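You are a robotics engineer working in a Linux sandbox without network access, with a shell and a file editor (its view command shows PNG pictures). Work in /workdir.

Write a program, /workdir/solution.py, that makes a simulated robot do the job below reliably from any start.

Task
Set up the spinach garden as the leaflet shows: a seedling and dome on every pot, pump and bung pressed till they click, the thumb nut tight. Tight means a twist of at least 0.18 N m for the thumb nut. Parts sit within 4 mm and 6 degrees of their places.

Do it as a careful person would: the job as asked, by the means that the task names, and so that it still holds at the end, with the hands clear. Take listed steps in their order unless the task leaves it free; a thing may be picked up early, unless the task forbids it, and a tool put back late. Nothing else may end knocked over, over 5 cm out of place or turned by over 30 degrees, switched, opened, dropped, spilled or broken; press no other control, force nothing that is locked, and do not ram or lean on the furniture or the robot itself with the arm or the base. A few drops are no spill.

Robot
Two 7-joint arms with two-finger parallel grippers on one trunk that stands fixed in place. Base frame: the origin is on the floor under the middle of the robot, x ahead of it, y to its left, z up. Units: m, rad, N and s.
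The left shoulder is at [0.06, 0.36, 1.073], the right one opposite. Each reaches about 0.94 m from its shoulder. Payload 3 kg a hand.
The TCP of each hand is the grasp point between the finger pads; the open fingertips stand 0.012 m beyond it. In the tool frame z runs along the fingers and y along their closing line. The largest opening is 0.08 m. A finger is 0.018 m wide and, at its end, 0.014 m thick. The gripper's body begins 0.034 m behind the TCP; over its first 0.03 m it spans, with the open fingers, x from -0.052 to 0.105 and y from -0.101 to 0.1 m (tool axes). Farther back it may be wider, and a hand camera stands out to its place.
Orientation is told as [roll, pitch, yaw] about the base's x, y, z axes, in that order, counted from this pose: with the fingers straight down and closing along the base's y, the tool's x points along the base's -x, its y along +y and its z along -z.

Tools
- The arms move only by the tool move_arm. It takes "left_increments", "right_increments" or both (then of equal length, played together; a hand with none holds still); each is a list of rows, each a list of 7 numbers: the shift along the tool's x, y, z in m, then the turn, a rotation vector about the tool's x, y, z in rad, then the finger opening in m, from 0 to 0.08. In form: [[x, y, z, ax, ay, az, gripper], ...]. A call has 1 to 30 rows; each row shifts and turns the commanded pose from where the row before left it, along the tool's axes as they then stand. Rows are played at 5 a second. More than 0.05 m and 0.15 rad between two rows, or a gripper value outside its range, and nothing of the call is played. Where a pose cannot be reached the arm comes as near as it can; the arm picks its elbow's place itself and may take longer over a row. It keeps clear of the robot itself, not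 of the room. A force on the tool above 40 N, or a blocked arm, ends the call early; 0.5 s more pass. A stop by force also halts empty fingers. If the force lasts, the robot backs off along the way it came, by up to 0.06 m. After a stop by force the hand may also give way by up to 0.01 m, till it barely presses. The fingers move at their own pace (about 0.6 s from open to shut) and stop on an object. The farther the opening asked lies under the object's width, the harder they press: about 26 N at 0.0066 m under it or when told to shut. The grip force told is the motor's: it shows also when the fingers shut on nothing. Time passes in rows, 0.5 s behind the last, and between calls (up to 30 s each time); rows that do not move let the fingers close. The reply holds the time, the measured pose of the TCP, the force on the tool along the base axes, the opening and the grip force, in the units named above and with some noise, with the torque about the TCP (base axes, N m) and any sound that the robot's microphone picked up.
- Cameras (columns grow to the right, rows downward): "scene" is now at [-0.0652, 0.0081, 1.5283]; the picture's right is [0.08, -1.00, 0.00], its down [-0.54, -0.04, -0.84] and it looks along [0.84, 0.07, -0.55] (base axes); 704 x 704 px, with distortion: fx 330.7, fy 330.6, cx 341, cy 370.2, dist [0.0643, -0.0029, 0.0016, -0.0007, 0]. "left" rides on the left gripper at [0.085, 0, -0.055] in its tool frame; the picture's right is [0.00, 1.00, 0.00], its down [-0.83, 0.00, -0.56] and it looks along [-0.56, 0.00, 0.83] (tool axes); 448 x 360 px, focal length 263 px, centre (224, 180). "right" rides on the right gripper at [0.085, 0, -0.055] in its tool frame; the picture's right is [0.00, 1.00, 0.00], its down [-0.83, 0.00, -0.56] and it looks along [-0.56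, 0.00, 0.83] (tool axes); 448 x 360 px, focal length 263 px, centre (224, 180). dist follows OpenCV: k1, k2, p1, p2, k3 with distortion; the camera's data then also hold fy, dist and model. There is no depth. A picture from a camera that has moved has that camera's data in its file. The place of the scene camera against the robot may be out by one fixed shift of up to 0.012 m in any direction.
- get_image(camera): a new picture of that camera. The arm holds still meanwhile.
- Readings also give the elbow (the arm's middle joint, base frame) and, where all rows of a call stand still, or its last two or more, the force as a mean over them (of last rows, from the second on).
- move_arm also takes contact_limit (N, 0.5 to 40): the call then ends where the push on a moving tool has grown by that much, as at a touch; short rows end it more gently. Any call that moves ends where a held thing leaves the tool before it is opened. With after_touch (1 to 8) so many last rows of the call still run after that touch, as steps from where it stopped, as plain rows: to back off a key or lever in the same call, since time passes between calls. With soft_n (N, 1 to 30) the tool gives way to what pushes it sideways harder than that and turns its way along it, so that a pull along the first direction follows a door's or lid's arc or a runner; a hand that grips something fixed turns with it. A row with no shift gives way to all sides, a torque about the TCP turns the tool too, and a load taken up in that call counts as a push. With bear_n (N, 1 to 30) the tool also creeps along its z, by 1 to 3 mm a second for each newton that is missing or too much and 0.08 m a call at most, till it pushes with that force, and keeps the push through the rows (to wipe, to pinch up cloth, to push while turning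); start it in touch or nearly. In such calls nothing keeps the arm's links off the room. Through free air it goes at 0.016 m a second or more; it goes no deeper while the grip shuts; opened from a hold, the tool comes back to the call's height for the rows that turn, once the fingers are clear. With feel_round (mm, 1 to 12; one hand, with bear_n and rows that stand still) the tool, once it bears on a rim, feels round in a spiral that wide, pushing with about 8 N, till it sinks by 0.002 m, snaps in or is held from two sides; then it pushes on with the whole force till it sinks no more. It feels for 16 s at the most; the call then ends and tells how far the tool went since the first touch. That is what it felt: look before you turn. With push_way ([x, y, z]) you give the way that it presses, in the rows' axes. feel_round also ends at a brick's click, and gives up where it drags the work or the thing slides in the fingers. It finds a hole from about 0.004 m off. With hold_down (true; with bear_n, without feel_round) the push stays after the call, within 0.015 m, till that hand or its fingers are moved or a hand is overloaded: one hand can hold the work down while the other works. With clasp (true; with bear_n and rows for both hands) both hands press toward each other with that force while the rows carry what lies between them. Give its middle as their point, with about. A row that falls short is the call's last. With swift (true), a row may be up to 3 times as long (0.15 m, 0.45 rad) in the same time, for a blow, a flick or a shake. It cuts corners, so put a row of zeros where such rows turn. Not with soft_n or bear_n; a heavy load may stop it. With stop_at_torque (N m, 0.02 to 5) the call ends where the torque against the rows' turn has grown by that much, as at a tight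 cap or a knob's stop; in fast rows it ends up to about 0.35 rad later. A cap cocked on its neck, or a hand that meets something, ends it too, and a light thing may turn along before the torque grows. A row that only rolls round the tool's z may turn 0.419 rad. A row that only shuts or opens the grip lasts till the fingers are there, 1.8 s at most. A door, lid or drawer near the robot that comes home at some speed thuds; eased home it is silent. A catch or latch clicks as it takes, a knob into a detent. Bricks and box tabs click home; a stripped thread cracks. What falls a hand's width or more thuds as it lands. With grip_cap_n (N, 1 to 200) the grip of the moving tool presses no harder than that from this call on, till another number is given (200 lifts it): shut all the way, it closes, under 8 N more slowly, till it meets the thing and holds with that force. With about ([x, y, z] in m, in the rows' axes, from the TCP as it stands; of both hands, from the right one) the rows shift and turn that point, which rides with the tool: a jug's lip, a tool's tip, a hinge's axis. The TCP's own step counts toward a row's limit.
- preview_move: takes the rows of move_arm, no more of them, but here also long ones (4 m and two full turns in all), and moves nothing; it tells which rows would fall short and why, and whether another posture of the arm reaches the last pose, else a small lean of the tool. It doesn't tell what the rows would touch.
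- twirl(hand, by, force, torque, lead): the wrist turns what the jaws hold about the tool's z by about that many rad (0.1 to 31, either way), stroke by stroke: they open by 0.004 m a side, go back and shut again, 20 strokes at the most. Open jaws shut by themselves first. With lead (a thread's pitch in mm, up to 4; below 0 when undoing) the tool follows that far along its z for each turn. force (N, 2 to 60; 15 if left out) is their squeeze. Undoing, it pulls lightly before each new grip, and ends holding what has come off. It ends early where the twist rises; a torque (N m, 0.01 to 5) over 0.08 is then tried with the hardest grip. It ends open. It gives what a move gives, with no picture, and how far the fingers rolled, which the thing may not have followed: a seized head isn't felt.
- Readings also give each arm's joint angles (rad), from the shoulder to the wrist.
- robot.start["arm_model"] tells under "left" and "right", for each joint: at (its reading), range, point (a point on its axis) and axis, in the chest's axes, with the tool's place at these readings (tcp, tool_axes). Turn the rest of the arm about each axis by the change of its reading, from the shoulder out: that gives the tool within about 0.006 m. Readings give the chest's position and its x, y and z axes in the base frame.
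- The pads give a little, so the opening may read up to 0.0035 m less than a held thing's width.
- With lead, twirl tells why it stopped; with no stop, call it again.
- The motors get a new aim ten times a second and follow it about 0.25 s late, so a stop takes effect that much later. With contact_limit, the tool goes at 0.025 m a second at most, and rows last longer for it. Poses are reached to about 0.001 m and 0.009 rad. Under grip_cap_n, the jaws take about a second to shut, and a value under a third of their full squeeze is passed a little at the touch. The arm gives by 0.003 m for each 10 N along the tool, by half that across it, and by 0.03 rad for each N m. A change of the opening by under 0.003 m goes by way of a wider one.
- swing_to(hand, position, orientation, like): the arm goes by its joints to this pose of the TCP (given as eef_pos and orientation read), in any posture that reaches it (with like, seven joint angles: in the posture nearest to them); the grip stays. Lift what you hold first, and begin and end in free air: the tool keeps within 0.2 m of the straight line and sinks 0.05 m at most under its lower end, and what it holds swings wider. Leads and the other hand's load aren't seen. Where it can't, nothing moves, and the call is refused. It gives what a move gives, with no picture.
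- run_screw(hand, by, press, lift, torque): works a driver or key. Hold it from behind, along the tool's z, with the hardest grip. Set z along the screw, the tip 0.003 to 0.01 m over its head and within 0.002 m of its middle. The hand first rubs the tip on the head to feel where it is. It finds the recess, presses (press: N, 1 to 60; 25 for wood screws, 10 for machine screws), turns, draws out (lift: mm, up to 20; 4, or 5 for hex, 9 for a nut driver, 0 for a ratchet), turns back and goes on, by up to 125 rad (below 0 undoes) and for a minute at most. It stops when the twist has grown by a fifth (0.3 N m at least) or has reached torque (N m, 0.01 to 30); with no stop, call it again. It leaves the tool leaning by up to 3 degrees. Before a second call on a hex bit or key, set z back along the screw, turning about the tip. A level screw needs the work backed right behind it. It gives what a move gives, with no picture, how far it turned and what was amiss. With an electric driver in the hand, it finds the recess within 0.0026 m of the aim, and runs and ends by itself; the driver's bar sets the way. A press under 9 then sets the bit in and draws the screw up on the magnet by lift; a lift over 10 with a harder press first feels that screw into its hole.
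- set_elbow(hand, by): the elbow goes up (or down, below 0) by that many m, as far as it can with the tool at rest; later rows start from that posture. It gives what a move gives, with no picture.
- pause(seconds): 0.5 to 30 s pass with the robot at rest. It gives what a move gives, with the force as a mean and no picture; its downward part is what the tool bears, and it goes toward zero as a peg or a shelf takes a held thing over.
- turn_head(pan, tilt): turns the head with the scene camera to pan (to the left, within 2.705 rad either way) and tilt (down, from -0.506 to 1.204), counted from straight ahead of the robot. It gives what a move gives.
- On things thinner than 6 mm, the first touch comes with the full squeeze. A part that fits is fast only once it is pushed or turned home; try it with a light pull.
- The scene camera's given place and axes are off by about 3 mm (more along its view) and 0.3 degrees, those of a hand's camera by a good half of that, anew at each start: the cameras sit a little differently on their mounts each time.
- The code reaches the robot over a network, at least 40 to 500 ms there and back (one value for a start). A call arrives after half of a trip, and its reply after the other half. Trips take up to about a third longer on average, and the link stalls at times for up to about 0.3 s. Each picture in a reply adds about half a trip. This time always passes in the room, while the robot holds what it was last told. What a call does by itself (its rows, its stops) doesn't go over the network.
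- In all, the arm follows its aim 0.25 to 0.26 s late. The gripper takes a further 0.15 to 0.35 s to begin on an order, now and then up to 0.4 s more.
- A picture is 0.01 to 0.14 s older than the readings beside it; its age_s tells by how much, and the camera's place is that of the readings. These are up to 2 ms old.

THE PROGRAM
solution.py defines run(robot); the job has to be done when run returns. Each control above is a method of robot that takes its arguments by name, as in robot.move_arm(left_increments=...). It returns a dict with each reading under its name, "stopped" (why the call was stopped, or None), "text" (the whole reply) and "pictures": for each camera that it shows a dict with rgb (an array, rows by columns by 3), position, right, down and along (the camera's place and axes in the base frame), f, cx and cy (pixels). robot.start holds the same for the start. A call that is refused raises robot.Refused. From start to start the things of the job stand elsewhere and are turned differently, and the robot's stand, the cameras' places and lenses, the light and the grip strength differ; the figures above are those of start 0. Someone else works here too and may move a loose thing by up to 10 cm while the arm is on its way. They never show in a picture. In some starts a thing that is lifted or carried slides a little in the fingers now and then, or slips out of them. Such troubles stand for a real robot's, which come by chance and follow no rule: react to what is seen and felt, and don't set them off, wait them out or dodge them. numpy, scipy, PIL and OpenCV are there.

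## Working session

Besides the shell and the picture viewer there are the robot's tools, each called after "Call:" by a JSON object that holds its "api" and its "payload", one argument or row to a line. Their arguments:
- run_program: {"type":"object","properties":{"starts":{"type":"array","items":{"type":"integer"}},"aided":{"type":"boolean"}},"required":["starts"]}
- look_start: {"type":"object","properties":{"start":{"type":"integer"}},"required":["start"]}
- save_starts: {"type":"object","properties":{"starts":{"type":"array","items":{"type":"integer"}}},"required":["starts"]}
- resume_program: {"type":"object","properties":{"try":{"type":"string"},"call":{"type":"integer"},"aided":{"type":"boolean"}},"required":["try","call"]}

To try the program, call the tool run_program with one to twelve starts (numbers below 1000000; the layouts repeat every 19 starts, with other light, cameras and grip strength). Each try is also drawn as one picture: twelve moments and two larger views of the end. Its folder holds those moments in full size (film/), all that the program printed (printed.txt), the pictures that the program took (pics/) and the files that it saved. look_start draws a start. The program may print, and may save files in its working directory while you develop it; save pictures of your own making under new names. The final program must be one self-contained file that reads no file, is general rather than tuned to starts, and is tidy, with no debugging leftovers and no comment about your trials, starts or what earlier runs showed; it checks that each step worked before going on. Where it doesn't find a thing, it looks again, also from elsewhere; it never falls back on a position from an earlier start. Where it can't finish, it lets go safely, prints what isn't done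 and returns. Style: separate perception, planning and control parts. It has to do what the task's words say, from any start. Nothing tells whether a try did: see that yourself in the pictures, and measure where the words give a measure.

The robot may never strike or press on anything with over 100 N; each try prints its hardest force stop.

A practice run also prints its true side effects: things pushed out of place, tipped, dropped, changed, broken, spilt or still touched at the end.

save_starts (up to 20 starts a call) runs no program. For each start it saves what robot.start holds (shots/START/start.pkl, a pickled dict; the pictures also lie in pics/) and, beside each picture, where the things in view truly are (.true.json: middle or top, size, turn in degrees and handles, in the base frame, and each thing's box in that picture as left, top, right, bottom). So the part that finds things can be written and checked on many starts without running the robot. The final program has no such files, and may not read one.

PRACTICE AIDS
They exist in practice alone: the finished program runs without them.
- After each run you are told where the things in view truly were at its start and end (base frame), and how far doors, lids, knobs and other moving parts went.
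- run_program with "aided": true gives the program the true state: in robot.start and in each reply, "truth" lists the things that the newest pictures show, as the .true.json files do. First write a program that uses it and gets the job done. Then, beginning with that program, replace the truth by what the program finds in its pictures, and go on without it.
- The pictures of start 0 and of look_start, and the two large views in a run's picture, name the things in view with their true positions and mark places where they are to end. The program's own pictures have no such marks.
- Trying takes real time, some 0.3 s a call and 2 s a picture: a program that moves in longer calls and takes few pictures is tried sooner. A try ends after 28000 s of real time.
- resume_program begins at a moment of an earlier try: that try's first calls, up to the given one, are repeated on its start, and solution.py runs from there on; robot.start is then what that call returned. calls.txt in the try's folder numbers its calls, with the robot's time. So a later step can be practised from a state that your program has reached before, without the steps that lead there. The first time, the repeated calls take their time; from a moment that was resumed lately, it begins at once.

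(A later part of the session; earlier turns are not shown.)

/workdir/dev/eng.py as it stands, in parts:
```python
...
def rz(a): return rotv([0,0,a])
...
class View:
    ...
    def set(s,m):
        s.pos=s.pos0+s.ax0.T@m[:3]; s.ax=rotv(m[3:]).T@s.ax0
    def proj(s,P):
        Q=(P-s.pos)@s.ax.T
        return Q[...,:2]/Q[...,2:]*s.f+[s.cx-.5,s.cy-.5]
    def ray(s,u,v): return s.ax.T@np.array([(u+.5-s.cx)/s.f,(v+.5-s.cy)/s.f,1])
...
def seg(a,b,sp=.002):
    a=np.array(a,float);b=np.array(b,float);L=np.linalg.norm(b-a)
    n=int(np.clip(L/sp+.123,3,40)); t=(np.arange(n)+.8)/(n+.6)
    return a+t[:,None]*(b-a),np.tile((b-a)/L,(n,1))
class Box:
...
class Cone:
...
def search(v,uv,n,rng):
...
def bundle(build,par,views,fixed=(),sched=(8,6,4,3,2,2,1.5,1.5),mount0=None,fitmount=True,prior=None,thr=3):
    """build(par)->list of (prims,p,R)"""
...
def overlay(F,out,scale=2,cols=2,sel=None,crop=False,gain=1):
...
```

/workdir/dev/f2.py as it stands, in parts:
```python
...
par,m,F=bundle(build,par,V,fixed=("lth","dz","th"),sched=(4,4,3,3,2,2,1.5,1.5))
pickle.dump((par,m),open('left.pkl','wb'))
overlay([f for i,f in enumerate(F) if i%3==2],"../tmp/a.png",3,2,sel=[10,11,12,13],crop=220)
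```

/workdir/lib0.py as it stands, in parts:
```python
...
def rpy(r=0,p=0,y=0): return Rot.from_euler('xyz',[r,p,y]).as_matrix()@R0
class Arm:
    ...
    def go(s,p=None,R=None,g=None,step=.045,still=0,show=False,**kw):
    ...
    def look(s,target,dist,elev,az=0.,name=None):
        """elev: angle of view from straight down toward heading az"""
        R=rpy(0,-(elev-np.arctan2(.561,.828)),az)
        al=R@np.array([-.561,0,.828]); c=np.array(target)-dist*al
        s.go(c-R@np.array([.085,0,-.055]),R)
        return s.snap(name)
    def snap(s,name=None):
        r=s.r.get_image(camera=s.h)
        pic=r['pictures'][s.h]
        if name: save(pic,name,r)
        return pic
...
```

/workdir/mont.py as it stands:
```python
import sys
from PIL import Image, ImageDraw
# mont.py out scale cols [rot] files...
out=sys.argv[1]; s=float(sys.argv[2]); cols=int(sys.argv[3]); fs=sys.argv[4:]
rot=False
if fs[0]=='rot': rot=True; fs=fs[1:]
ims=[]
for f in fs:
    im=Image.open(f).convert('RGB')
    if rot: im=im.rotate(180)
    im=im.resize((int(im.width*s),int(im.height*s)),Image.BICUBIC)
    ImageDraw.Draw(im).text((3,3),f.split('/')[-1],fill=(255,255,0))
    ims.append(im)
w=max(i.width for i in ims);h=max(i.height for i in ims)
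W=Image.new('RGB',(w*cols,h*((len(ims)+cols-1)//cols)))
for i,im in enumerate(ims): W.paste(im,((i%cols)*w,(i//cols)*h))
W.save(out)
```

View /workdir/tmp/a.png

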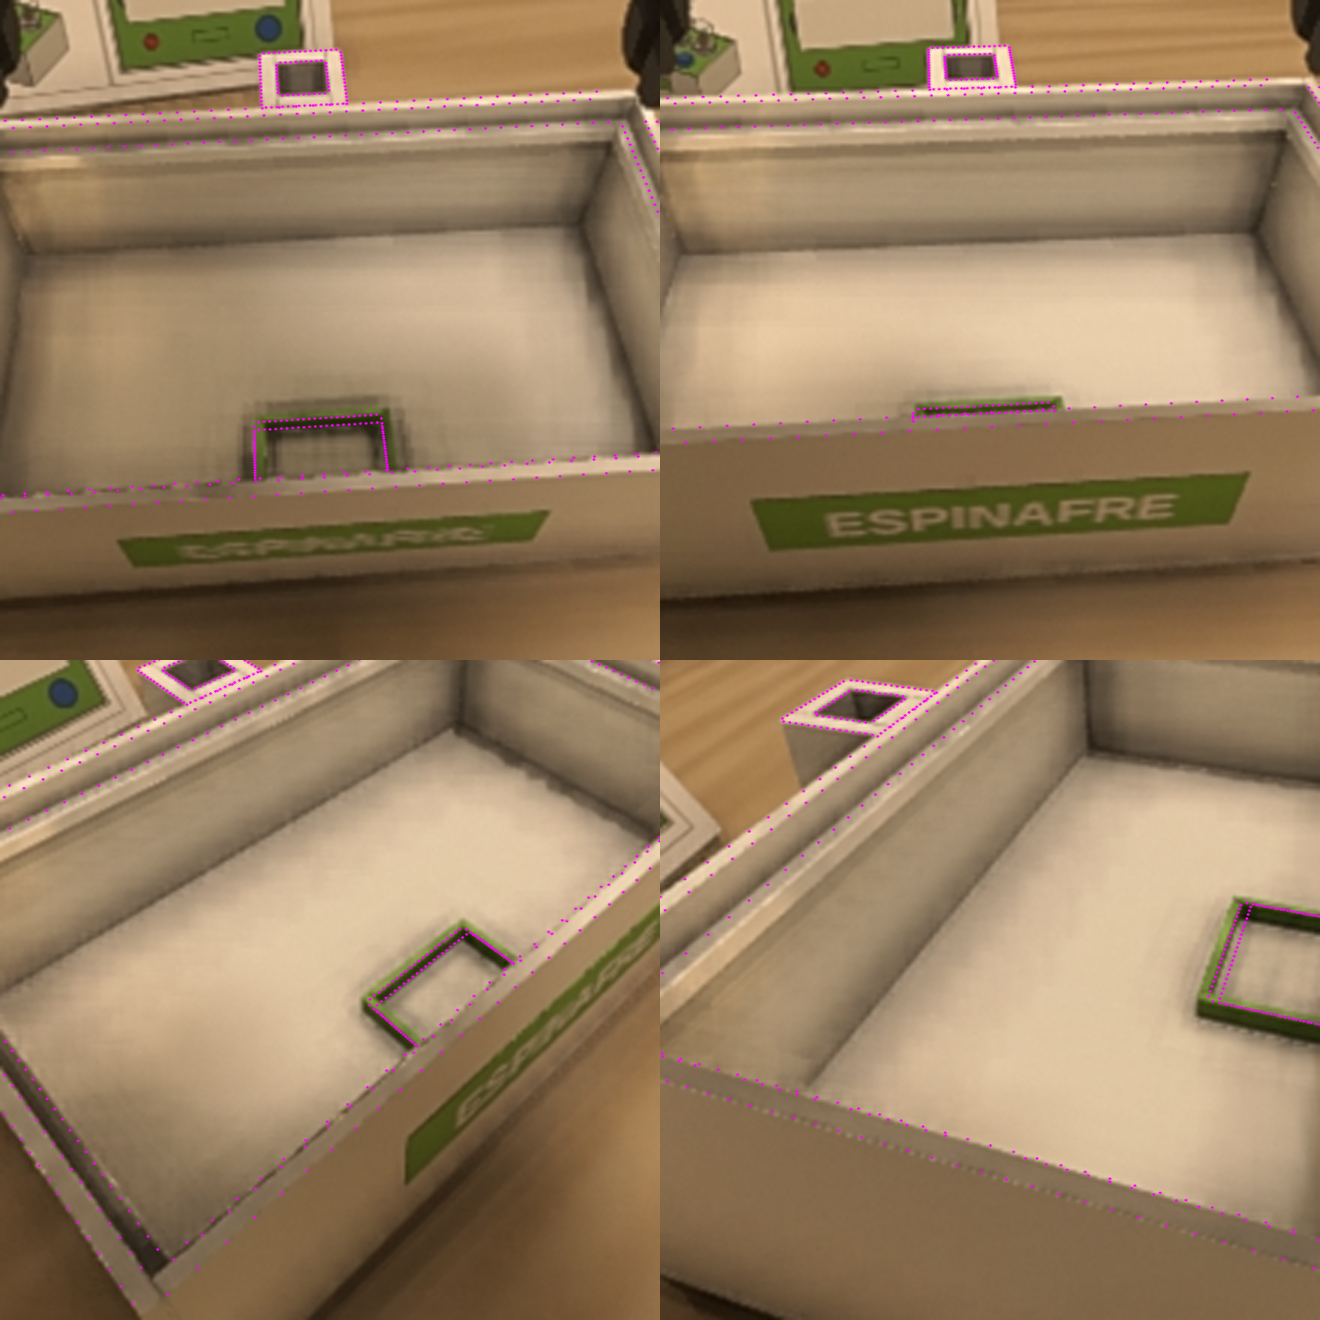

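```bash
cd /workdir/dev; cat > f4.py <<'E'
from eng import *
import pickle
V=[View(f'../runs/003_start0/R{i:02d}') for i in range(14)]
par=dict(X=.607,Y=-.2703,yaw=-.022,pitch=.068,row1=.067,row2=.135,row3=.203,row4=.270,z0=.748,
 p_r0=.0145,p_r1=.016,p_fr=.0235,p_f0=.032,p_f1=.035,p_cr=.018,p_h=.045,p_ir=.0135,
 s_r0=.011,s_r1=.012,s_h=.05,h_r=.015,h_h=.012,
 d_r=.022,d_h=.044,d_rt=.018,d_top=.05,
 k_r=.0095,k_0=.05,k_1=.063,k_s=.0045,kh_r=.009,kh_h=.02,
 b_r=.017,b_0=.009,b_1=.02,b_s=.012,n_r=.0145,n_0=0.004,n_1=.017,n_i=.003,
 u_w=.03,u_l=.04,u_h=.032,u_nr=.005,u_nh=.045,u_ny=0.0,u_nx=0.,
 o_w=.018,o_h=.175,o_t=.012,o_th=.193,o_s=.003,o_sh=.2045,oh_w=.027,oh_h=.028)
def build(p):
    globals().update(p); R=rz(yaw); O=np.array([X,Y,z0]); out=[]
    pot=[Cone(0,0,p_r0,p_r1,0,p_f0,'s'),Cone(0,0,p_fr,p_fr,p_f0,p_f1,'tb'),Cone(0,0,p_cr,p_cr,p_f1,p_h,'ts'),Cone(0,0,p_ir,p_ir,0.004,p_h,'t',hole=True)]
    seed=[Cone(0,0,s_r0,s_r1,0,s_h,'ts'),Cone(0,0,h_r,h_r,0,h_h,'ts')]
    dome=[Cone(0,0,d_r,d_r,0,d_h,'bs'),Cone(0,0,d_r,d_rt,d_h,d_top,'t')]
    stick=[Cone(0,0,k_r,k_r,k_0,k_1,'tbs'),Cone(0,0,k_s,k_s,kh_h,k_0,'s'),Cone(0,0,kh_r,kh_r,0,kh_h,'ts')]
    bung=[Cone(0,0,b_r,b_r,b_0,b_1,'tbs'),Cone(0,0,b_s,b_s,0,b_0,'b')]
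    nut=[Cone(0,0,n_r,n_r,n_0,n_1,'tbs'),Cone(0,0,n_i,n_i,0,n_1,'t',hole=True)]
    pump=[Box(0,0,u_w,u_l,0,u_h),Cone(u_nx,u_ny,u_nr,u_nr,u_h,u_nh)]
    post=[Box(0,0,o_w,o_w,oh_h,o_h,'ts'),Box(0,0,o_t,o_t,o_h,o_th,'ts'),Cone(0,0,o_s,o_s,o_th,o_sh,'s'),Box(0,0,oh_w,oh_w,0,oh_h)]
    for k,last in zip((1.5,.5,-.5,-1.5),(stick,bung,nut,pump)):
        for r,s in((0,pot),(row1,seed),(row2,dome),(row3,last)): out.append((s,O+R@[r,k*pitch,0],R))
    out.append((post,O+R@[row4,0,0],R))
    return out
par,m,F=bundle(build,par,V,fixed=("z0",),sched=(6,5,4,3,2,2))
pickle.dump((par,m),open('right.pkl','wb'))
overlay(F,'../tmp/a.png',1.8,2,sel=[3,6,10,12],gain=1.5)
E
time python3 f4.py
```

```text
n 13588 med 0.289
X=606.44 Y=-270.29 yaw=-15.95 pitch=67.99 row1=67.03 row2=135.17 row3=203.21 row4=270.40 p_r0=14.41 p_r1=15.74 p_fr=23.38 p_f0=32.27 p_f1=35.10 p_cr=17.20 p_h=44.91 p_ir=13.07 s_r0=10.73 s_r1=12.00 s_h=50.96 h_r=15.41 h_h=15.97 d_r=22.11 d_h=44.00 d_rt=16.19 d_top=50.19 k_r=9.13 k_0=50.64 k_1=62.95 k_s=4.73 kh_r=9.90 kh_h=24.91 b_r=16.71 b_0=7.76 b_1=19.14 b_s=15.05 n_r=14.34 n_0=3.58 n_1=15.97 n_i=2.65 u_w=28.91 u_l=38.96 u_h=29.57 u_nr=4.88 u_nh=43.46 u_ny=-0.07 u_nx=-0.00 o_w=17.40 o_h=175.41 o_t=11.72 o_th=191.75 o_s=0.95 o_sh=204.50 oh_w=26.65 oh_h=34.34 
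mount [-0.42 -2.17 -0.72 -0.72  1.81  1.78] [0.05 0.06 0.05 0.24 0.2  0.15]
real	0m28.191s
user	0m29.253s
sys	0m0.144s
```

View /workdir/tmp/a.png

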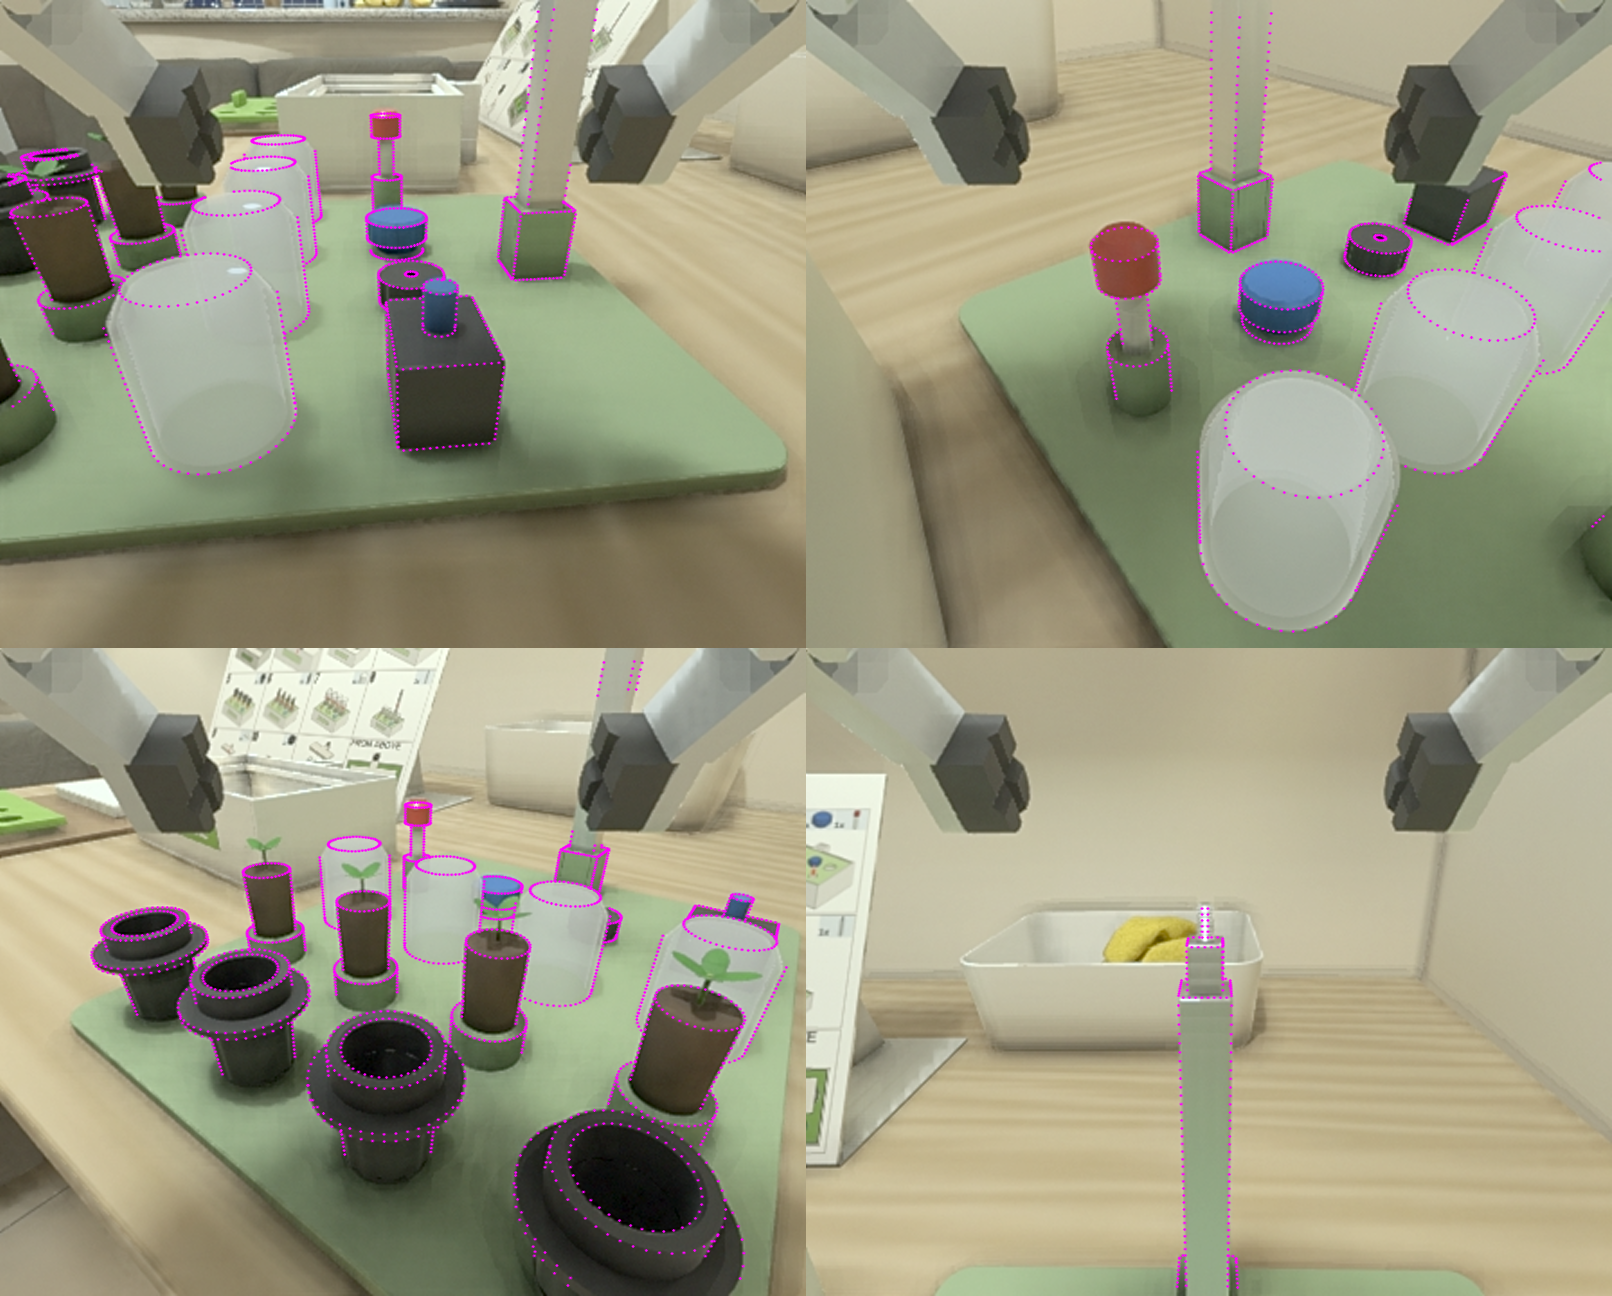

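```bash
cd /workdir/dev
python3 - <<'E'
import pickle,numpy as np,cv2
for i in range(0,19,2):
    d=pickle.load(open(f'../shots/{i}/start.pkl','rb'))
    for h in('left','right'):
        p=d['pictures'][h]; A=np.array([p['right'],p['down'],p['along']])
        print(i,h[0],np.round(A@(np.array(d[h+'_eef_pos'])-p['position'])*1000,2),p['right'],p['along'],d[h+'_orientation'],end=' | ')
    print()
ims=[cv2.imread(f)[225:360,290:448] for f in ['../runs/003_start0/L12.png','../runs/003_start0/R12.png']]
out=[]
for im in ims:
    im=(255*(im/255.)**.6).astype(np.uint8); im=cv2.resize(im,None,fx=5,fy=5,interpolation=cv2.INTER_CUBIC)
    for u in range(290,448,10):
        cv2.putText(im,str(u),((u-290)*5-8,12),0,.35,(0,0,255)); cv2.line(im,((u-290)*5+2,14),((u-290)*5+2,22),(0,0,255))
    for v in range(230,360,10):
        cv2.putText(im,str(v),(0,(v-225)*5+6),0,.35,(0,0,255)); cv2.line(im,(24,(v-225)*5+2),(32,(v-225)*5+2),(0,0,255))
    out.append(im)
cv2.imwrite('../tmp/a.png',np.hstack(out))
E
```

```text
0 l [-4.000e-02  3.897e+01  9.383e+01] [ 0.0019  1.     -0.    ] [ 0.5611 -0.0012 -0.8278] [0.0, 0.0, 0.0] | 0 r [6.000e-02 3.907e+01 9.381e+01] [ 1.7e-03  1.0e+00 -3.0e-04] [ 0.5614 -0.0012 -0.8275] [0.0, 0.0, 0.0] | 
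2 l [9.000e-02 3.889e+01 9.425e+01] [-7.e-04  1.e+00 -9.e-04] [ 5.630e-01 -3.000e-04 -8.265e-01] [0.0, 0.0, 0.0] | 2 r [ 0.2  39.04 93.71] [-5.e-04  1.e+00 -8.e-04] [ 5.627e-01 -4.000e-04 -8.267e-01] [0.0, 0.0, 0.0] | 
4 l [-5.000e-02  3.893e+01  9.396e+01] [1.1e-03 1.0e+00 8.0e-04] [ 0.5634  0.     -0.8262] [0.0, 0.0, -0.002] | 4 r [-5.000e-02  3.921e+01  9.376e+01] [9.e-04 1.e+00 5.e-04] [ 5.631e-01 -2.000e-04 -8.264e-01] [0.0, 0.0, 0.0] | 
6 l [1.000e-02 3.911e+01 9.383e+01] [ 6.0e-04  1.0e+00 -1.1e-03] [ 0.5623 -0.0011 -0.827 ] [0.0, 0.0, 0.0] | 6 r [-0.29 39.1  93.68] [ 5.0e-04  1.0e+00 -1.2e-03] [ 0.5621 -0.0013 -0.827 ] [0.0, 0.0, 0.0] | 
8 l [-0.17 39.02 94.11] [2.e-03 1.e+00 7.e-04] [ 5.611e-01 -6.000e-04 -8.278e-01] [0.0, 0.0, 0.0] | 8 r [4.00e-02 3.91e+01 9.38e+01] [2.e-03 1.e+00 6.e-04] [ 5.611e-01 -6.000e-04 -8.277e-01] [0.0, 0.0, 0.0] | 
10 l [ 0.15 38.75 94.22] [ 4.e-04  1.e+00 -2.e-04] [ 5.635e-01 -3.000e-04 -8.262e-01] [0.0, 0.0, 0.0] | 10 r [-0.11 38.61 93.37] [ 7.e-04  1.e+00 -5.e-04] [ 0.5633 -0.0009 -0.8262] [0.0, 0.0, -0.002] | 
12 l [ 0.2  38.92 93.89] [1.3e-03 1.0e+00 2.0e-04] [ 5.628e-01 -6.000e-04 -8.267e-01] [0.0, 0.0, 0.0] | 12 r [ 0.23 39.29 93.58] [ 1.5e-03  1.0e+00 -1.0e-04] [ 0.5622 -0.001  -0.827 ] [0.0, 0.0, 0.0] | 
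14 l [-0.27 38.9  94.24] [ 2.e-04  1.e+00 -3.e-04] [ 5.629e-01 -4.000e-04 -8.265e-01] [0.0, 0.0, 0.0] | 14 r [-6.000e-02  3.895e+01  9.381e+01] [ 3.e-04  1.e+00 -2.e-04] [ 5.630e-01 -4.000e-04 -8.265e-01] [0.0, 0.0, 0.0] | 
16 l [8.000e-02 3.893e+01 9.412e+01] [1.3e-03 1.0e+00 6.0e-04] [ 5.636e-01 -2.000e-04 -8.261e-01] [0.0, 0.0, 0.0] | 16 r [-2.000e-02  3.853e+01  9.361e+01] [1.3e-03 1.0e+00 5.0e-04] [ 5.637e-01 -3.000e-04 -8.259e-01] [0.0, 0.0, 0.0] | 
18 l [-0.14 39.21 94.02] [0.0013 1.     0.001 ] [ 0.5623  0.     -0.8269] [0.0, 0.0, -0.002] | 18 r [-6.000e-02  3.921e+01  9.352e+01] [0.0013 1.     0.0013] [ 5.622e-01  4.000e-04 -8.270e-01] [0.0, 0.0, 0.0] | 
```

View /workdir/tmp/a.png

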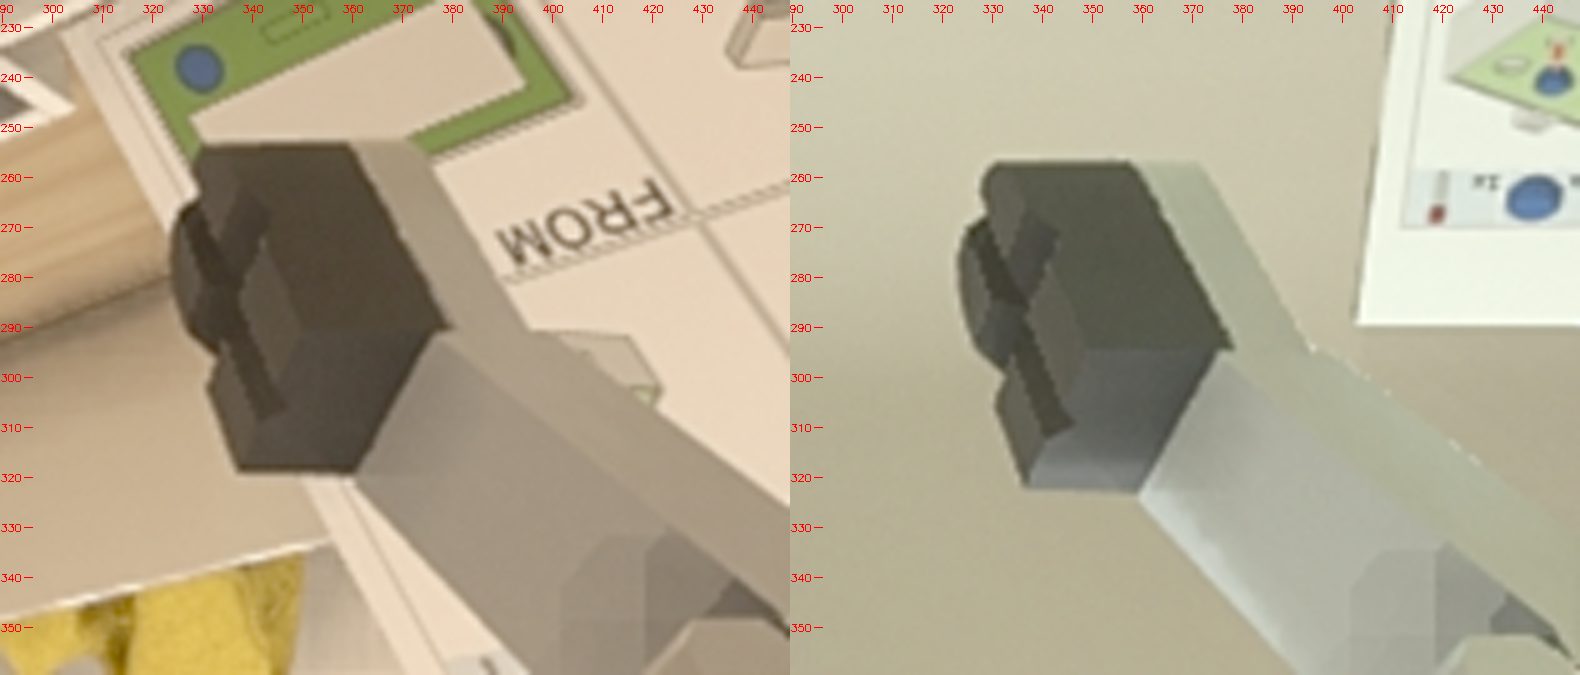

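```bash
cd /workdir/dev; cat > f5.py <<'E'
from eng import *
import pickle
CAMP=np.array([.085,0,-.0558]); CAMA=np.array([[0,1,0],[-.8269,0,-.5624],[-.5624,0,.8269]])
def mk(path,m):
    v=View(path); v.pos0=CAMP; v.ax0=CAMA; v.set(m); return v
ml=pickle.load(open('left.pkl','rb'))[1]; mr=pickle.load(open('right.pkl','rb'))[1]
v=mk('../runs/003_start0/L12',ml)
px=[(330,253),(359,253),(378,290.5),(360,319.5),(337.5,319),(331,302)]; xs=[.009,.009,.009,-.009,-.009,-.009]
P0=[]
for (u,w),x in zip(px,xs):
    r=v.ray(u,w); P0.append(v.pos+r*(x-v.pos[0])/r[0])
P0=np.array(P0)
def pts(P,side):
    E=[seg(P[i]*[1,side,1],P[i+1]*[1,side,1],1) for i in range(5)]
    t=np.linspace(.15,.85,10)[:,None]
    return np.vstack([(P[i]+t*(P[i+1]-P[i]))*[1,side,1] for i in range(5)]),np.repeat([e[1][0] for e in E],10,0)
for h,m in(('L',ml),('R',mr)):
  V=[mk(f'../runs/003_start0/{h}{i:02d}',m) for i in range(14)]
  for v in V: v.img=cv2.GaussianBlur(v.rgb.astype(np.float32),(0,0),.7)
  for side in(1,-1):
    W,T=pts(P0,side); res=[]
    for v in V:
        uv=v.proj(W); t=v.proj(W+1e-4*T)-uv; t/=np.linalg.norm(t,axis=1)[:,None]; n=np.c_[-t[:,1],t[:,0]]*side
        res.append(search(v,uv,n,3)[0])
    print(h,side,np.round(np.median(np.array(res).reshape(14,5,10).transpose(1,0,2).reshape(5,-1),1),2))
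print(np.round(P0*1000,2))
E
python3 f5.py
```

```text
L 1 [-0.35 -1.15  0.27 -0.27 -0.6 ]
L -1 [-0.24 -1.19  0.18 -0.38 -0.43]
R 1 [ 0.18 -1.49 -0.91 -1.14 -0.26]
R -1 [ 0.6  -0.82 -0.03 -1.39 -1.04]
[[ 9.   38.67  9.04]
 [ 9.   49.16  9.02]
 [ 9.   48.81 -5.84]
 [-9.   48.52 -5.53]
 [-9.   40.61 -5.34]
 [-9.   40.46  1.03]]
```

```bash
cd /workdir; cat lib0.py > solution.py; cat >> solution.py <<'E'
def run(robot):
    L=Arm(robot,'left'); R=Arm(robot,'right')
    D=np.radians
    R.go([.5,-.35,1.08])
    yaw=-.110
    c=np.array([.8195,.0253]); ex=np.array([np.cos(yaw),np.sin(yaw)])
    g=c-.069*ex
    Rg=rpy(0,0,yaw-np.pi/2)
    L.go([.65,.15,1.0],Rg,.03)
    L.go([*g,.87],Rg)
    for i in range(4): L.go([*g,.87],Rg)
    L.go([*g,.84],Rg,step=.01)
    for i in range(3): L.go([*g,.84],Rg)
    for i in range(4): L.go([g[0],g[1]+.0005*(i+1),.84],Rg)
    L.snap('g0')
    L.go([*g,.808],Rg,step=.01,contact_limit=5)
    L.go(g=0.,still=3,show=True)
    L.snap('g1')
    L.go(L.p+[0,0,.004],still=4,step=.002,contact_limit=15)
    L.go(L.p+[0,0,.004],still=4,step=.002,contact_limit=15)
    L.snap('g2')
    L.go(L.p-[0,0,.007],still=4,step=.002,contact_limit=15)
    L.go(L.p-[.02,0,0],step=.004,contact_limit=15,show=True)
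    if not L.last['stopped']:
        for i in range(3):
            L.go(L.p-[.02,0,0],step=.004,contact_limit=15)
        L.go([.575,.03,L.p[2]],rpy(0,0,-np.pi/2),step=.008)
    L.go(g=.03,still=2)
    L.go(L.p+[0,0,.06])
    L.go([.6,.1,.98],rpy(),.08)
    t=[.645,.03,.78]
    k=0
    for d,e,a in [(.27,34,0),(.22,15,0),(.2,0,0),(.2,34,-90),(.17,20,-90),(.22,34,-135)]:
        L.look(t,d,D(e),D(a),name=f'L{k:02d}'); k+=1
        print(L.last['left_elbow'],L.last['left_joint angles'])
    L.go([.55,.35,1.05],rpy())
E
```

```text
(no output)
```

Call:
{"api": "run_program", "payload": {
  "starts": [0]
}}

```text
start 0: the program ran to its end; ended at 72 s after 44 calls; force stops 0; side effects: none; picture: runs/004_start0/film.png
truly, at the start (base frame, m): garden tank middle [0.835, 0.024, 0.778], turned -96.0 degrees; planting deck middle [0.667, 0.342, 0.77], turned -95.0 degrees; net pot middle [0.609, -0.169, 0.77], turned -91.0 degrees; spinach seedling middle [0.676, -0.17, 0.781], turned -91.0 degrees; seedling dome middle [0.744, -0.171, 0.773], turned -91.0 degrees; net pot middle [0.608, -0.236, 0.77], turned -91.0 degrees; spinach seedling middle [0.675, -0.238, 0.781], turned -91.0 degrees; seedling dome middle [0.743, -0.239, 0.773], turned -91.0 degrees; net pot middle [0.606, -0.304, 0.77], turned -91.0 degrees; spinach seedling middle [0.673, -0.306, 0.781], turned -91.0 degrees; seedling dome middle [0.741, -0.307, 0.773], turned -91.0 degrees; net pot middle [0.605, -0.372, 0.77], turned -91.0 degrees; spinach seedling middle [0.672, -0.374, 0.781], turned -91.0 degrees; seedling dome middle [0.74, -0.375, 0.773], turned -91.0 degrees; level stick middle [0.812, -0.172, 0.781], turned -91.0 degrees; lamp post middle [0.877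, -0.275, 0.85], turned -91.0 degrees
truly, at the end (base frame, m): garden tank middle [0.621, 0.036, 0.778], turned -91.0 degrees; planting deck middle [0.667, 0.342, 0.77], turned -95.0 degrees; net pot middle [0.609, -0.169, 0.77], turned -91.0 degrees; spinach seedling middle [0.676, -0.17, 0.781], turned -91.0 degrees; seedling dome middle [0.744, -0.171, 0.773], turned -91.0 degrees; net pot middle [0.608, -0.236, 0.77], turned -91.0 degrees; spinach seedling middle [0.675, -0.238, 0.781], turned -91.0 degrees; seedling dome middle [0.743, -0.239, 0.773], turned -91.0 degrees; net pot middle [0.606, -0.304, 0.77], turned -91.0 degrees; spinach seedling middle [0.673, -0.306, 0.781], turned -91.0 degrees; seedling dome middle [0.741, -0.307, 0.773], turned -91.0 degrees; net pot middle [0.605, -0.372, 0.77], turned -91.0 degrees; spinach seedling middle [0.672, -0.374, 0.781], turned -91.0 degrees; seedling dome middle [0.74, -0.375, 0.773], turned -91.0 degrees; level stick middle [0.812, -0.172, 0.781], turned -91.0 degrees; lamp post middle [0.877, -0.275, 0.85], turned -91.0 degrees
lbow: [0.0374, -0.361, 1.3987]
left joints allow a turn about the tool's z of: [2.793, -3.665]
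chest position: [-0.0002, 0.0, 1.0732]
chest axes: [[1.0, 0.0, 0.0], [0.0, 1.0, 0.0], [0.0, 0.0, 1.0]]
head pan, tilt: [0.082, 0.578]
l 37.4 to [0.7109 0.0329 0.809 ] err [0.3 1.  0.6] [-0.002  0.003  0.005] F [0.7, 0.0, -1.0] M [-0.01, 0.01, -0.03] w 0.0001 20.4  
l 39.4 to [0.6909 0.0329 0.809 ] err [1.7 0.6 0.7] [-0.002  0.    -0.005] F [5.1, 0.5, 0.0] M [0.0, -0.06, -0.05] w 0.0001 20.7  
l 41.5 to [0.6709 0.0329 0.809 ] err [0.8 0.3 1.1] [0.005 0.001 0.005] F [6.1, -0.8, 2.4] M [0.0, 0.0, -0.08] w 0.0001 20.3  
l 44.9 to [0.575 0.03  0.809] err [-0.3 -0.5 -0.3] [ 0.002 -0.003 -0.004] F [6.1, -0.1, 1.6] M [0.05, 0.02, 0.01] w 0.0001 20.4  
l 46.8 to [0.575 0.03  0.809] err [-1.1 -0.4 -0.8] [-0.     0.003  0.004] F [4.0, 1.0, 2.8] M [0.01, 0.03, -0.03] w 0.0292 0.1  
l 48.2 to [0.575 0.03  0.869] err [-1.3  0.3 -1.6] [-0.002  0.    -0.005] F [0.1, 0.9, 0.7] M [0.02, 0.0, -0.02] w 0.0301 0.1  
l 51.5 to [0.6  0.1  0.98] err [-0.6 -0.1  0.9] [-0.     0.003  0.004] F [0.3, 0.2, -0.6] M [0.0, 0.0, -0.01] w 0.0799 0.0  
l 52.7 to [0.5789 0.03   0.9487] err [ 0.3  0.5 -1.1] [0.004 0.002 0.002] F [-0.2, 0.5, -0.6] M [0.0, -0.01, 0.04] w 0.0799 0.1  
[0.2111, 0.2597, 1.3418] [0.609, 0.342, -0.045, 1.941, 0.019, 0.866, 0.555]
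l 54.9 to [0.6503 0.03   0.9127] err [ 0.6 -0.5  0.3] [-0.    -0.003 -0.005] F [-0.4, -0.6, 0.0] M [-0.02, 0.0, -0.03] w 0.0799 0.1  
[0.3048, 0.2369, 1.248] [0.475, 0.754, -0.007, 1.318, 0.155, 1.37, 0.41]
l 57.0 to [0.6845 0.03   0.8868] err [-6.4  0.1  6.5] [-0.004 -0.056 -0.006] F [0.1, -0.4, 0.2] M [-0.01, -0.02, 0.0] w 0.0799 0.1  
[0.3571, 0.2248, 1.1018] [0.405, 1.243, 0.045, 0.503, 0.183, 1.887, 0.438]
l 60.8 to [0.645  0.057  0.8907] err [-1.   0.4 -0.2] [0.003 0.005 0.006] F [0.1, 0.4, -0.1] M [-0.05, 0.02, 0.03] w 0.0799 0.0  
[0.2847, 0.2793, 1.2994] [0.246, 0.562, 0.26, 1.775, -0.188, 0.836, -0.97]
l 63.3 to [0.645  0.0191 0.8657] err [ 0.9  0.9 -2.1] [0.002 0.003 0.001] F [-0.4, -0.9, 0.8] M [-0.05, -0.01, -0.01] w 0.0799 0.0  
[0.3001, 0.2331, 1.2553] [0.438, 0.721, 0.168, 1.538, -0.363, 1.059, -0.792]
l 65.9 to [0.672  0.057  0.9072] err [-1.6 -1.2  1.2] [-0.003 -0.004 -0.005] F [-0.6, 0.0, -1.3] M [0.02, -0.03, -0.02] w 0.0799 0.1  
[0.2992, 0.2989, 1.286] [0.122, 0.621, 0.4, 1.663, -0.291, 0.911, -1.726]
l 71.4 to [0.55 0.35 1.05] err [-1.2 -1.5 -0.6] [-0.002  0.002  0.007] F [0.1, 0.2, -0.1] M [0.02, 0.0, -0.04] w 0.0799 0.1
```

```bash
cd /workdir; grep -E '^[lr] [0-9]|sound|stop' runs/004_start0/printed.txt | head -24 | cut -c1-260; cd runs/004_start0;  python3 ../../mont.py ../../tmp/a.png 1.0 3 rot g[0-2].png L0[0-5].png
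```

```text
r 1.3 to [ 0.5  -0.35  1.08] err [-0.6 -0.7  0.8] [ 0.002 -0.002  0.   ] F [0.7, -0.8, 0.2] M [0.03, 0.02, -0.01] w 0.0801 0.0  
l 4.8 to [0.65 0.15 1.  ] err [0.6 0.  0.5] [ 0.002  0.003 -0.003] F [-0.5, -0.7, 0.2] M [0.01, 0.0, 0.0] w 0.0295 0.1  
l 7.4 to [0.7509 0.0329 0.87  ] err [0.1 0.  1.7] [ 0.  0. -0.] F [-0.5, -0.6, -0.3] M [0.0, -0.01, -0.01] w 0.0295 0.1  
l 9.2 to [0.7509 0.0329 0.87  ] err [-0.1 -0.1 -0.8] [ 0.  0. -0.] F [0.6, 0.1, -0.9] M [-0.03, 0.0, 0.0] w 0.0295 0.0  
l 10.2 to [0.7509 0.0329 0.87  ] err [ 0.1 -0.1  0.5] [ 0.  0. -0.] F [-0.9, 0.2, 0.1] M [-0.03, 0.03, -0.02] w 0.0295 0.1  
l 11.3 to [0.7509 0.0329 0.87  ] err [ 0.1  0.  -0.8] [ 0.  0. -0.] F [-0.3, -0.9, 0.1] M [-0.01, -0.02, 0.04] w 0.0295 0.1  
l 12.3 to [0.7509 0.0329 0.87  ] err [-1.  -0.1  0.6] [ 0.  0. -0.] F [0.4, 0.3, 0.2] M [-0.01, 0.0, 0.02] w 0.0295 0.0  
l 14.0 to [0.7509 0.0329 0.84  ] err [ 0.6 -0.2  0. ] [ 0.  0. -0.] F [0.1, 0.6, 1.3] M [0.02, 0.01, 0.0] w 0.0295 0.0  
l 15.0 to [0.7509 0.0329 0.84  ] err [ 0.6 -0.1 -0.1] [ 0.  0. -0.] F [-0.3, 0.3, -0.3] M [-0.03, -0.03, 0.0] w 0.0295 0.1  
l 16.1 to [0.7509 0.0329 0.84  ] err [-0.8 -0.2 -1.1] [ 0.  0. -0.] F [1.0, -0.3, -0.2] M [-0.01, 0.02, 0.0] w 0.0295 0.1  
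l 17.1 to [0.7509 0.0329 0.84  ] err [0.1 0.1 0.1] [ 0.     0.002 -0.   ] F [0.7, -0.4, -0.1] M [0.0, -0.01, 0.0] w 0.0295 0.0  
l 18.2 to [0.7509 0.0334 0.84  ] err [0.4 0.5 0.3] [ 0.  0. -0.] F [-0.1, 0.8, -0.7] M [0.02, 0.01, -0.02] w 0.0295 0.0  
l 19.3 to [0.7509 0.0339 0.84  ] err [0.3 0.  0.3] [ 0.  0. -0.] F [0.6, -0.5, 0.3] M [0.06, 0.01, -0.05] w 0.0295 0.0  
l 20.4 to [0.7509 0.0344 0.84  ] err [-0.4 -0.4  0. ] [ 0.  0. -0.] F [0.5, 0.2, -1.0] M [-0.02, 0.02, 0.0] w 0.0295 0.0  
l 21.4 to [0.7509 0.0349 0.84  ] err [-0.4  0.  -0.1] [ 0.  0. -0.] F [-0.3, -0.2, 0.4] M [-0.03, 0.01, -0.01] w 0.0295 0.1  
l 24.1 to [0.7509 0.0329 0.808 ] err [ 1.  -0.3  0.4] [ 0.  0. -0.] F [-0.5, 0.6, 0.6] M [-0.01, 0.0, -0.01] w 0.0295 0.1  
l 25.7 to [0.7509 0.0329 0.808 ] err [ 0.2 -0.2 -1. ] [-0.001 -0.005  0.007] F [-0.4, -0.3, -0.2] M [-0.02, 0.01, -0.03] w 0.0001 20.7  
l 28.5 to [0.7509 0.0329 0.812 ] err [-0.5  0.   0.2] [-0.002  0.003 -0.004] F [0.0, -0.3, -1.0] M [-0.01, -0.03, -0.03] w 0.0001 20.4  
l 30.5 to [0.7509 0.0329 0.816 ] err [-0.2  0.5 -0.3] [-0.    -0.002  0.003] F [-0.1, 0.1, 0.8] M [0.04, -0.02, -0.02] w 0.0001 20.4  
l 33.5 to [0.7509 0.0329 0.809 ] err [-0.1 -0.6  0.6] [-0.    -0.002  0.003] F [0.0, 0.6, 0.0] M [0.02, 0.01, 0.02] w 0.0001 19.9  
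l 35.3 to [0.7309 0.0329 0.809 ] err [0.3 0.  0.1] [-0.    -0.004 -0.005] F [-0.4, 0.4, -0.3] M [-0.06, -0.01, 0.0] w 0.0001 20.4  
l 37.4 to [0.7109 0.0329 0.809 ] err [0.3 1.  0.6] [-0.002  0.003  0.005] F [0.7, 0.0, -1.0] M [-0.01, 0.01, -0.03] w 0.0001 20.4  
l 39.4 to [0.6909 0.0329 0.809 ] err [1.7 0.6 0.7] [-0.002  0.    -0.005] F [5.1, 0.5, 0.0] M [0.0, -0.06, -0.05] w 0.0001 20.7  
l 41.5 to [0.6709 0.0329 0.809 ] err [0.8 0.3 1.1] [0.005 0.001 0.005] F [6.1, -0.8, 2.4] M [0.0, 0.0, -0.08] w 0.0001 20.3  
```

View /workdir/tmp/a.png

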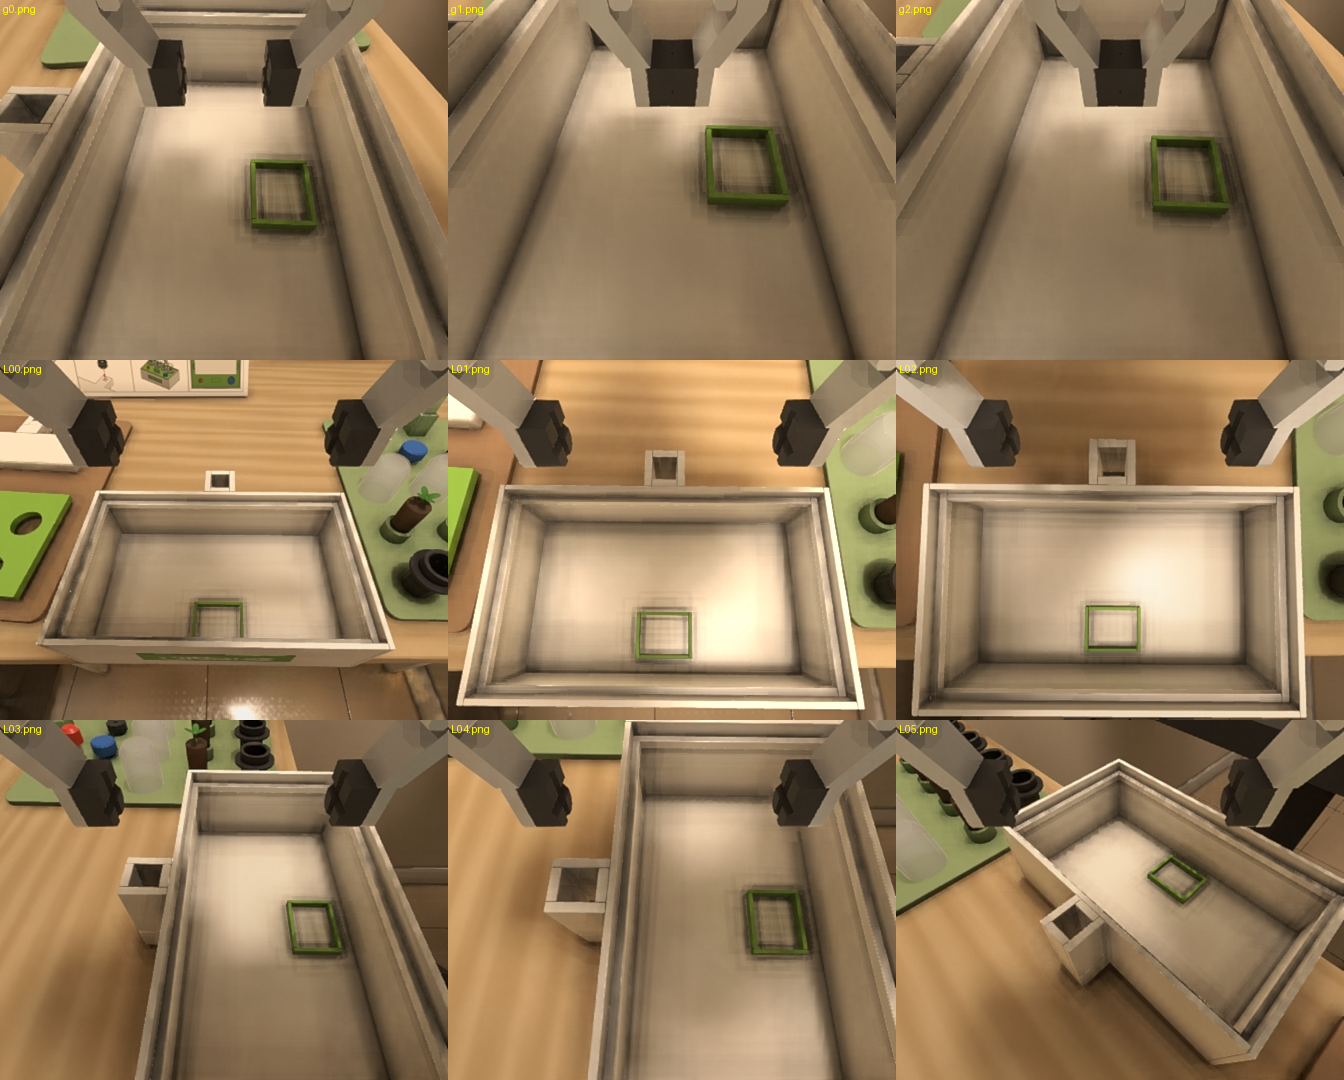

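```bash
cd /workdir/dev
cat > f6.py <<'E'
from eng import *
import pickle
V=[View(f'../runs/004_start0/L{i:02d}') for i in range(6)]
ml=pickle.load(open('left.pkl','rb'))[1]
for v in V: v.set(ml)
def tri(obs):
    A=np.zeros((3,3));b=np.zeros(3)
    for i,u,w in obs:
        v=V[i]; r=v.ray(447-(u%448),359-(w%360)); r/=np.linalg.norm(r)
        M=np.eye(3)-np.outer(r,r); A+=M;b+=M@v.pos
    return np.linalg.solve(A,b).round(4)
print(tri([(1,637,608),(2,1085,605),(3,290,955),(4,749,954)]),tri([(1,691,608),(2,1140,605),(3,286,901),(4,746,890)]))
print('floor',tri([(0,328,535),(1,783,522),(3,196,833),(4,643,798)]))
par=dict(tx=.606,ty=.036,tyaw=-.017,th=.816,W=.144,Ln=.242,wall=.004,kx=.087,ko=.03,ki=.0185,kz=.816,cx=-.036,cy=0.,cw=.038,cl=.048,cwi=.031,cli=.041,cz=.76,fz=.753,lez=.808,lew=.004,tab=.74)
def build(p):
    globals().update(p)
    tank=[Box(0,0,W,Ln,tab,th,'ts'),Box(0,0,W-2*wall,Ln-2*wall,lez,th,'t',hole=True),Box(0,0,W-2*wall-2*lew,Ln-2*wall-2*lew,fz,lez,'t',hole=True),
      Box(kx,0,ko,ko,.74,kz,'t'),Box(kx,0,ki,ki,.76,kz,'t',hole=True),Box(cx,cy,cw,cl,fz,cz,'tb'),Box(cx,cy,cwi,cli,fz,cz,'tb',hole=True)]
    return [(tank,np.array([tx,ty,0]),rz(tyaw))]
for v in V: v.img=cv2.GaussianBlur(v.rgb.astype(np.float32),(0,0),.6)
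par,m,F=bundle(build,par,V,fixed=("th",),sched=(4,3,3,2,2,1.5,1.5),mount0=ml,fitmount=False)
overlay(F,'../tmp/a.png',2.4,3,sel=[2,3,4],crop=220)
E
python3 f6.py
```

```text
[0.5907 0.0605 0.7503] [0.59   0.0132 0.7557]
floor [ 0.6746 -0.0883  0.7413]
n 4291 med 0.279
tx=606.11 ty=36.02 tyaw=-15.92 W=144.27 Ln=242.19 wall=3.86 kx=87.15 ko=30.18 ki=18.87 kz=815.90 cx=-36.02 cy=-0.03 cw=37.37 cl=47.23 cwi=31.82 cli=41.67 cz=756.08 fz=748.93 lez=805.79 lew=4.83 tab=740.00 
mount [ 0.12 -0.52  1.27 -2.56  0.64  1.49] [0. 0. 0. 0. 0. 0.]
```

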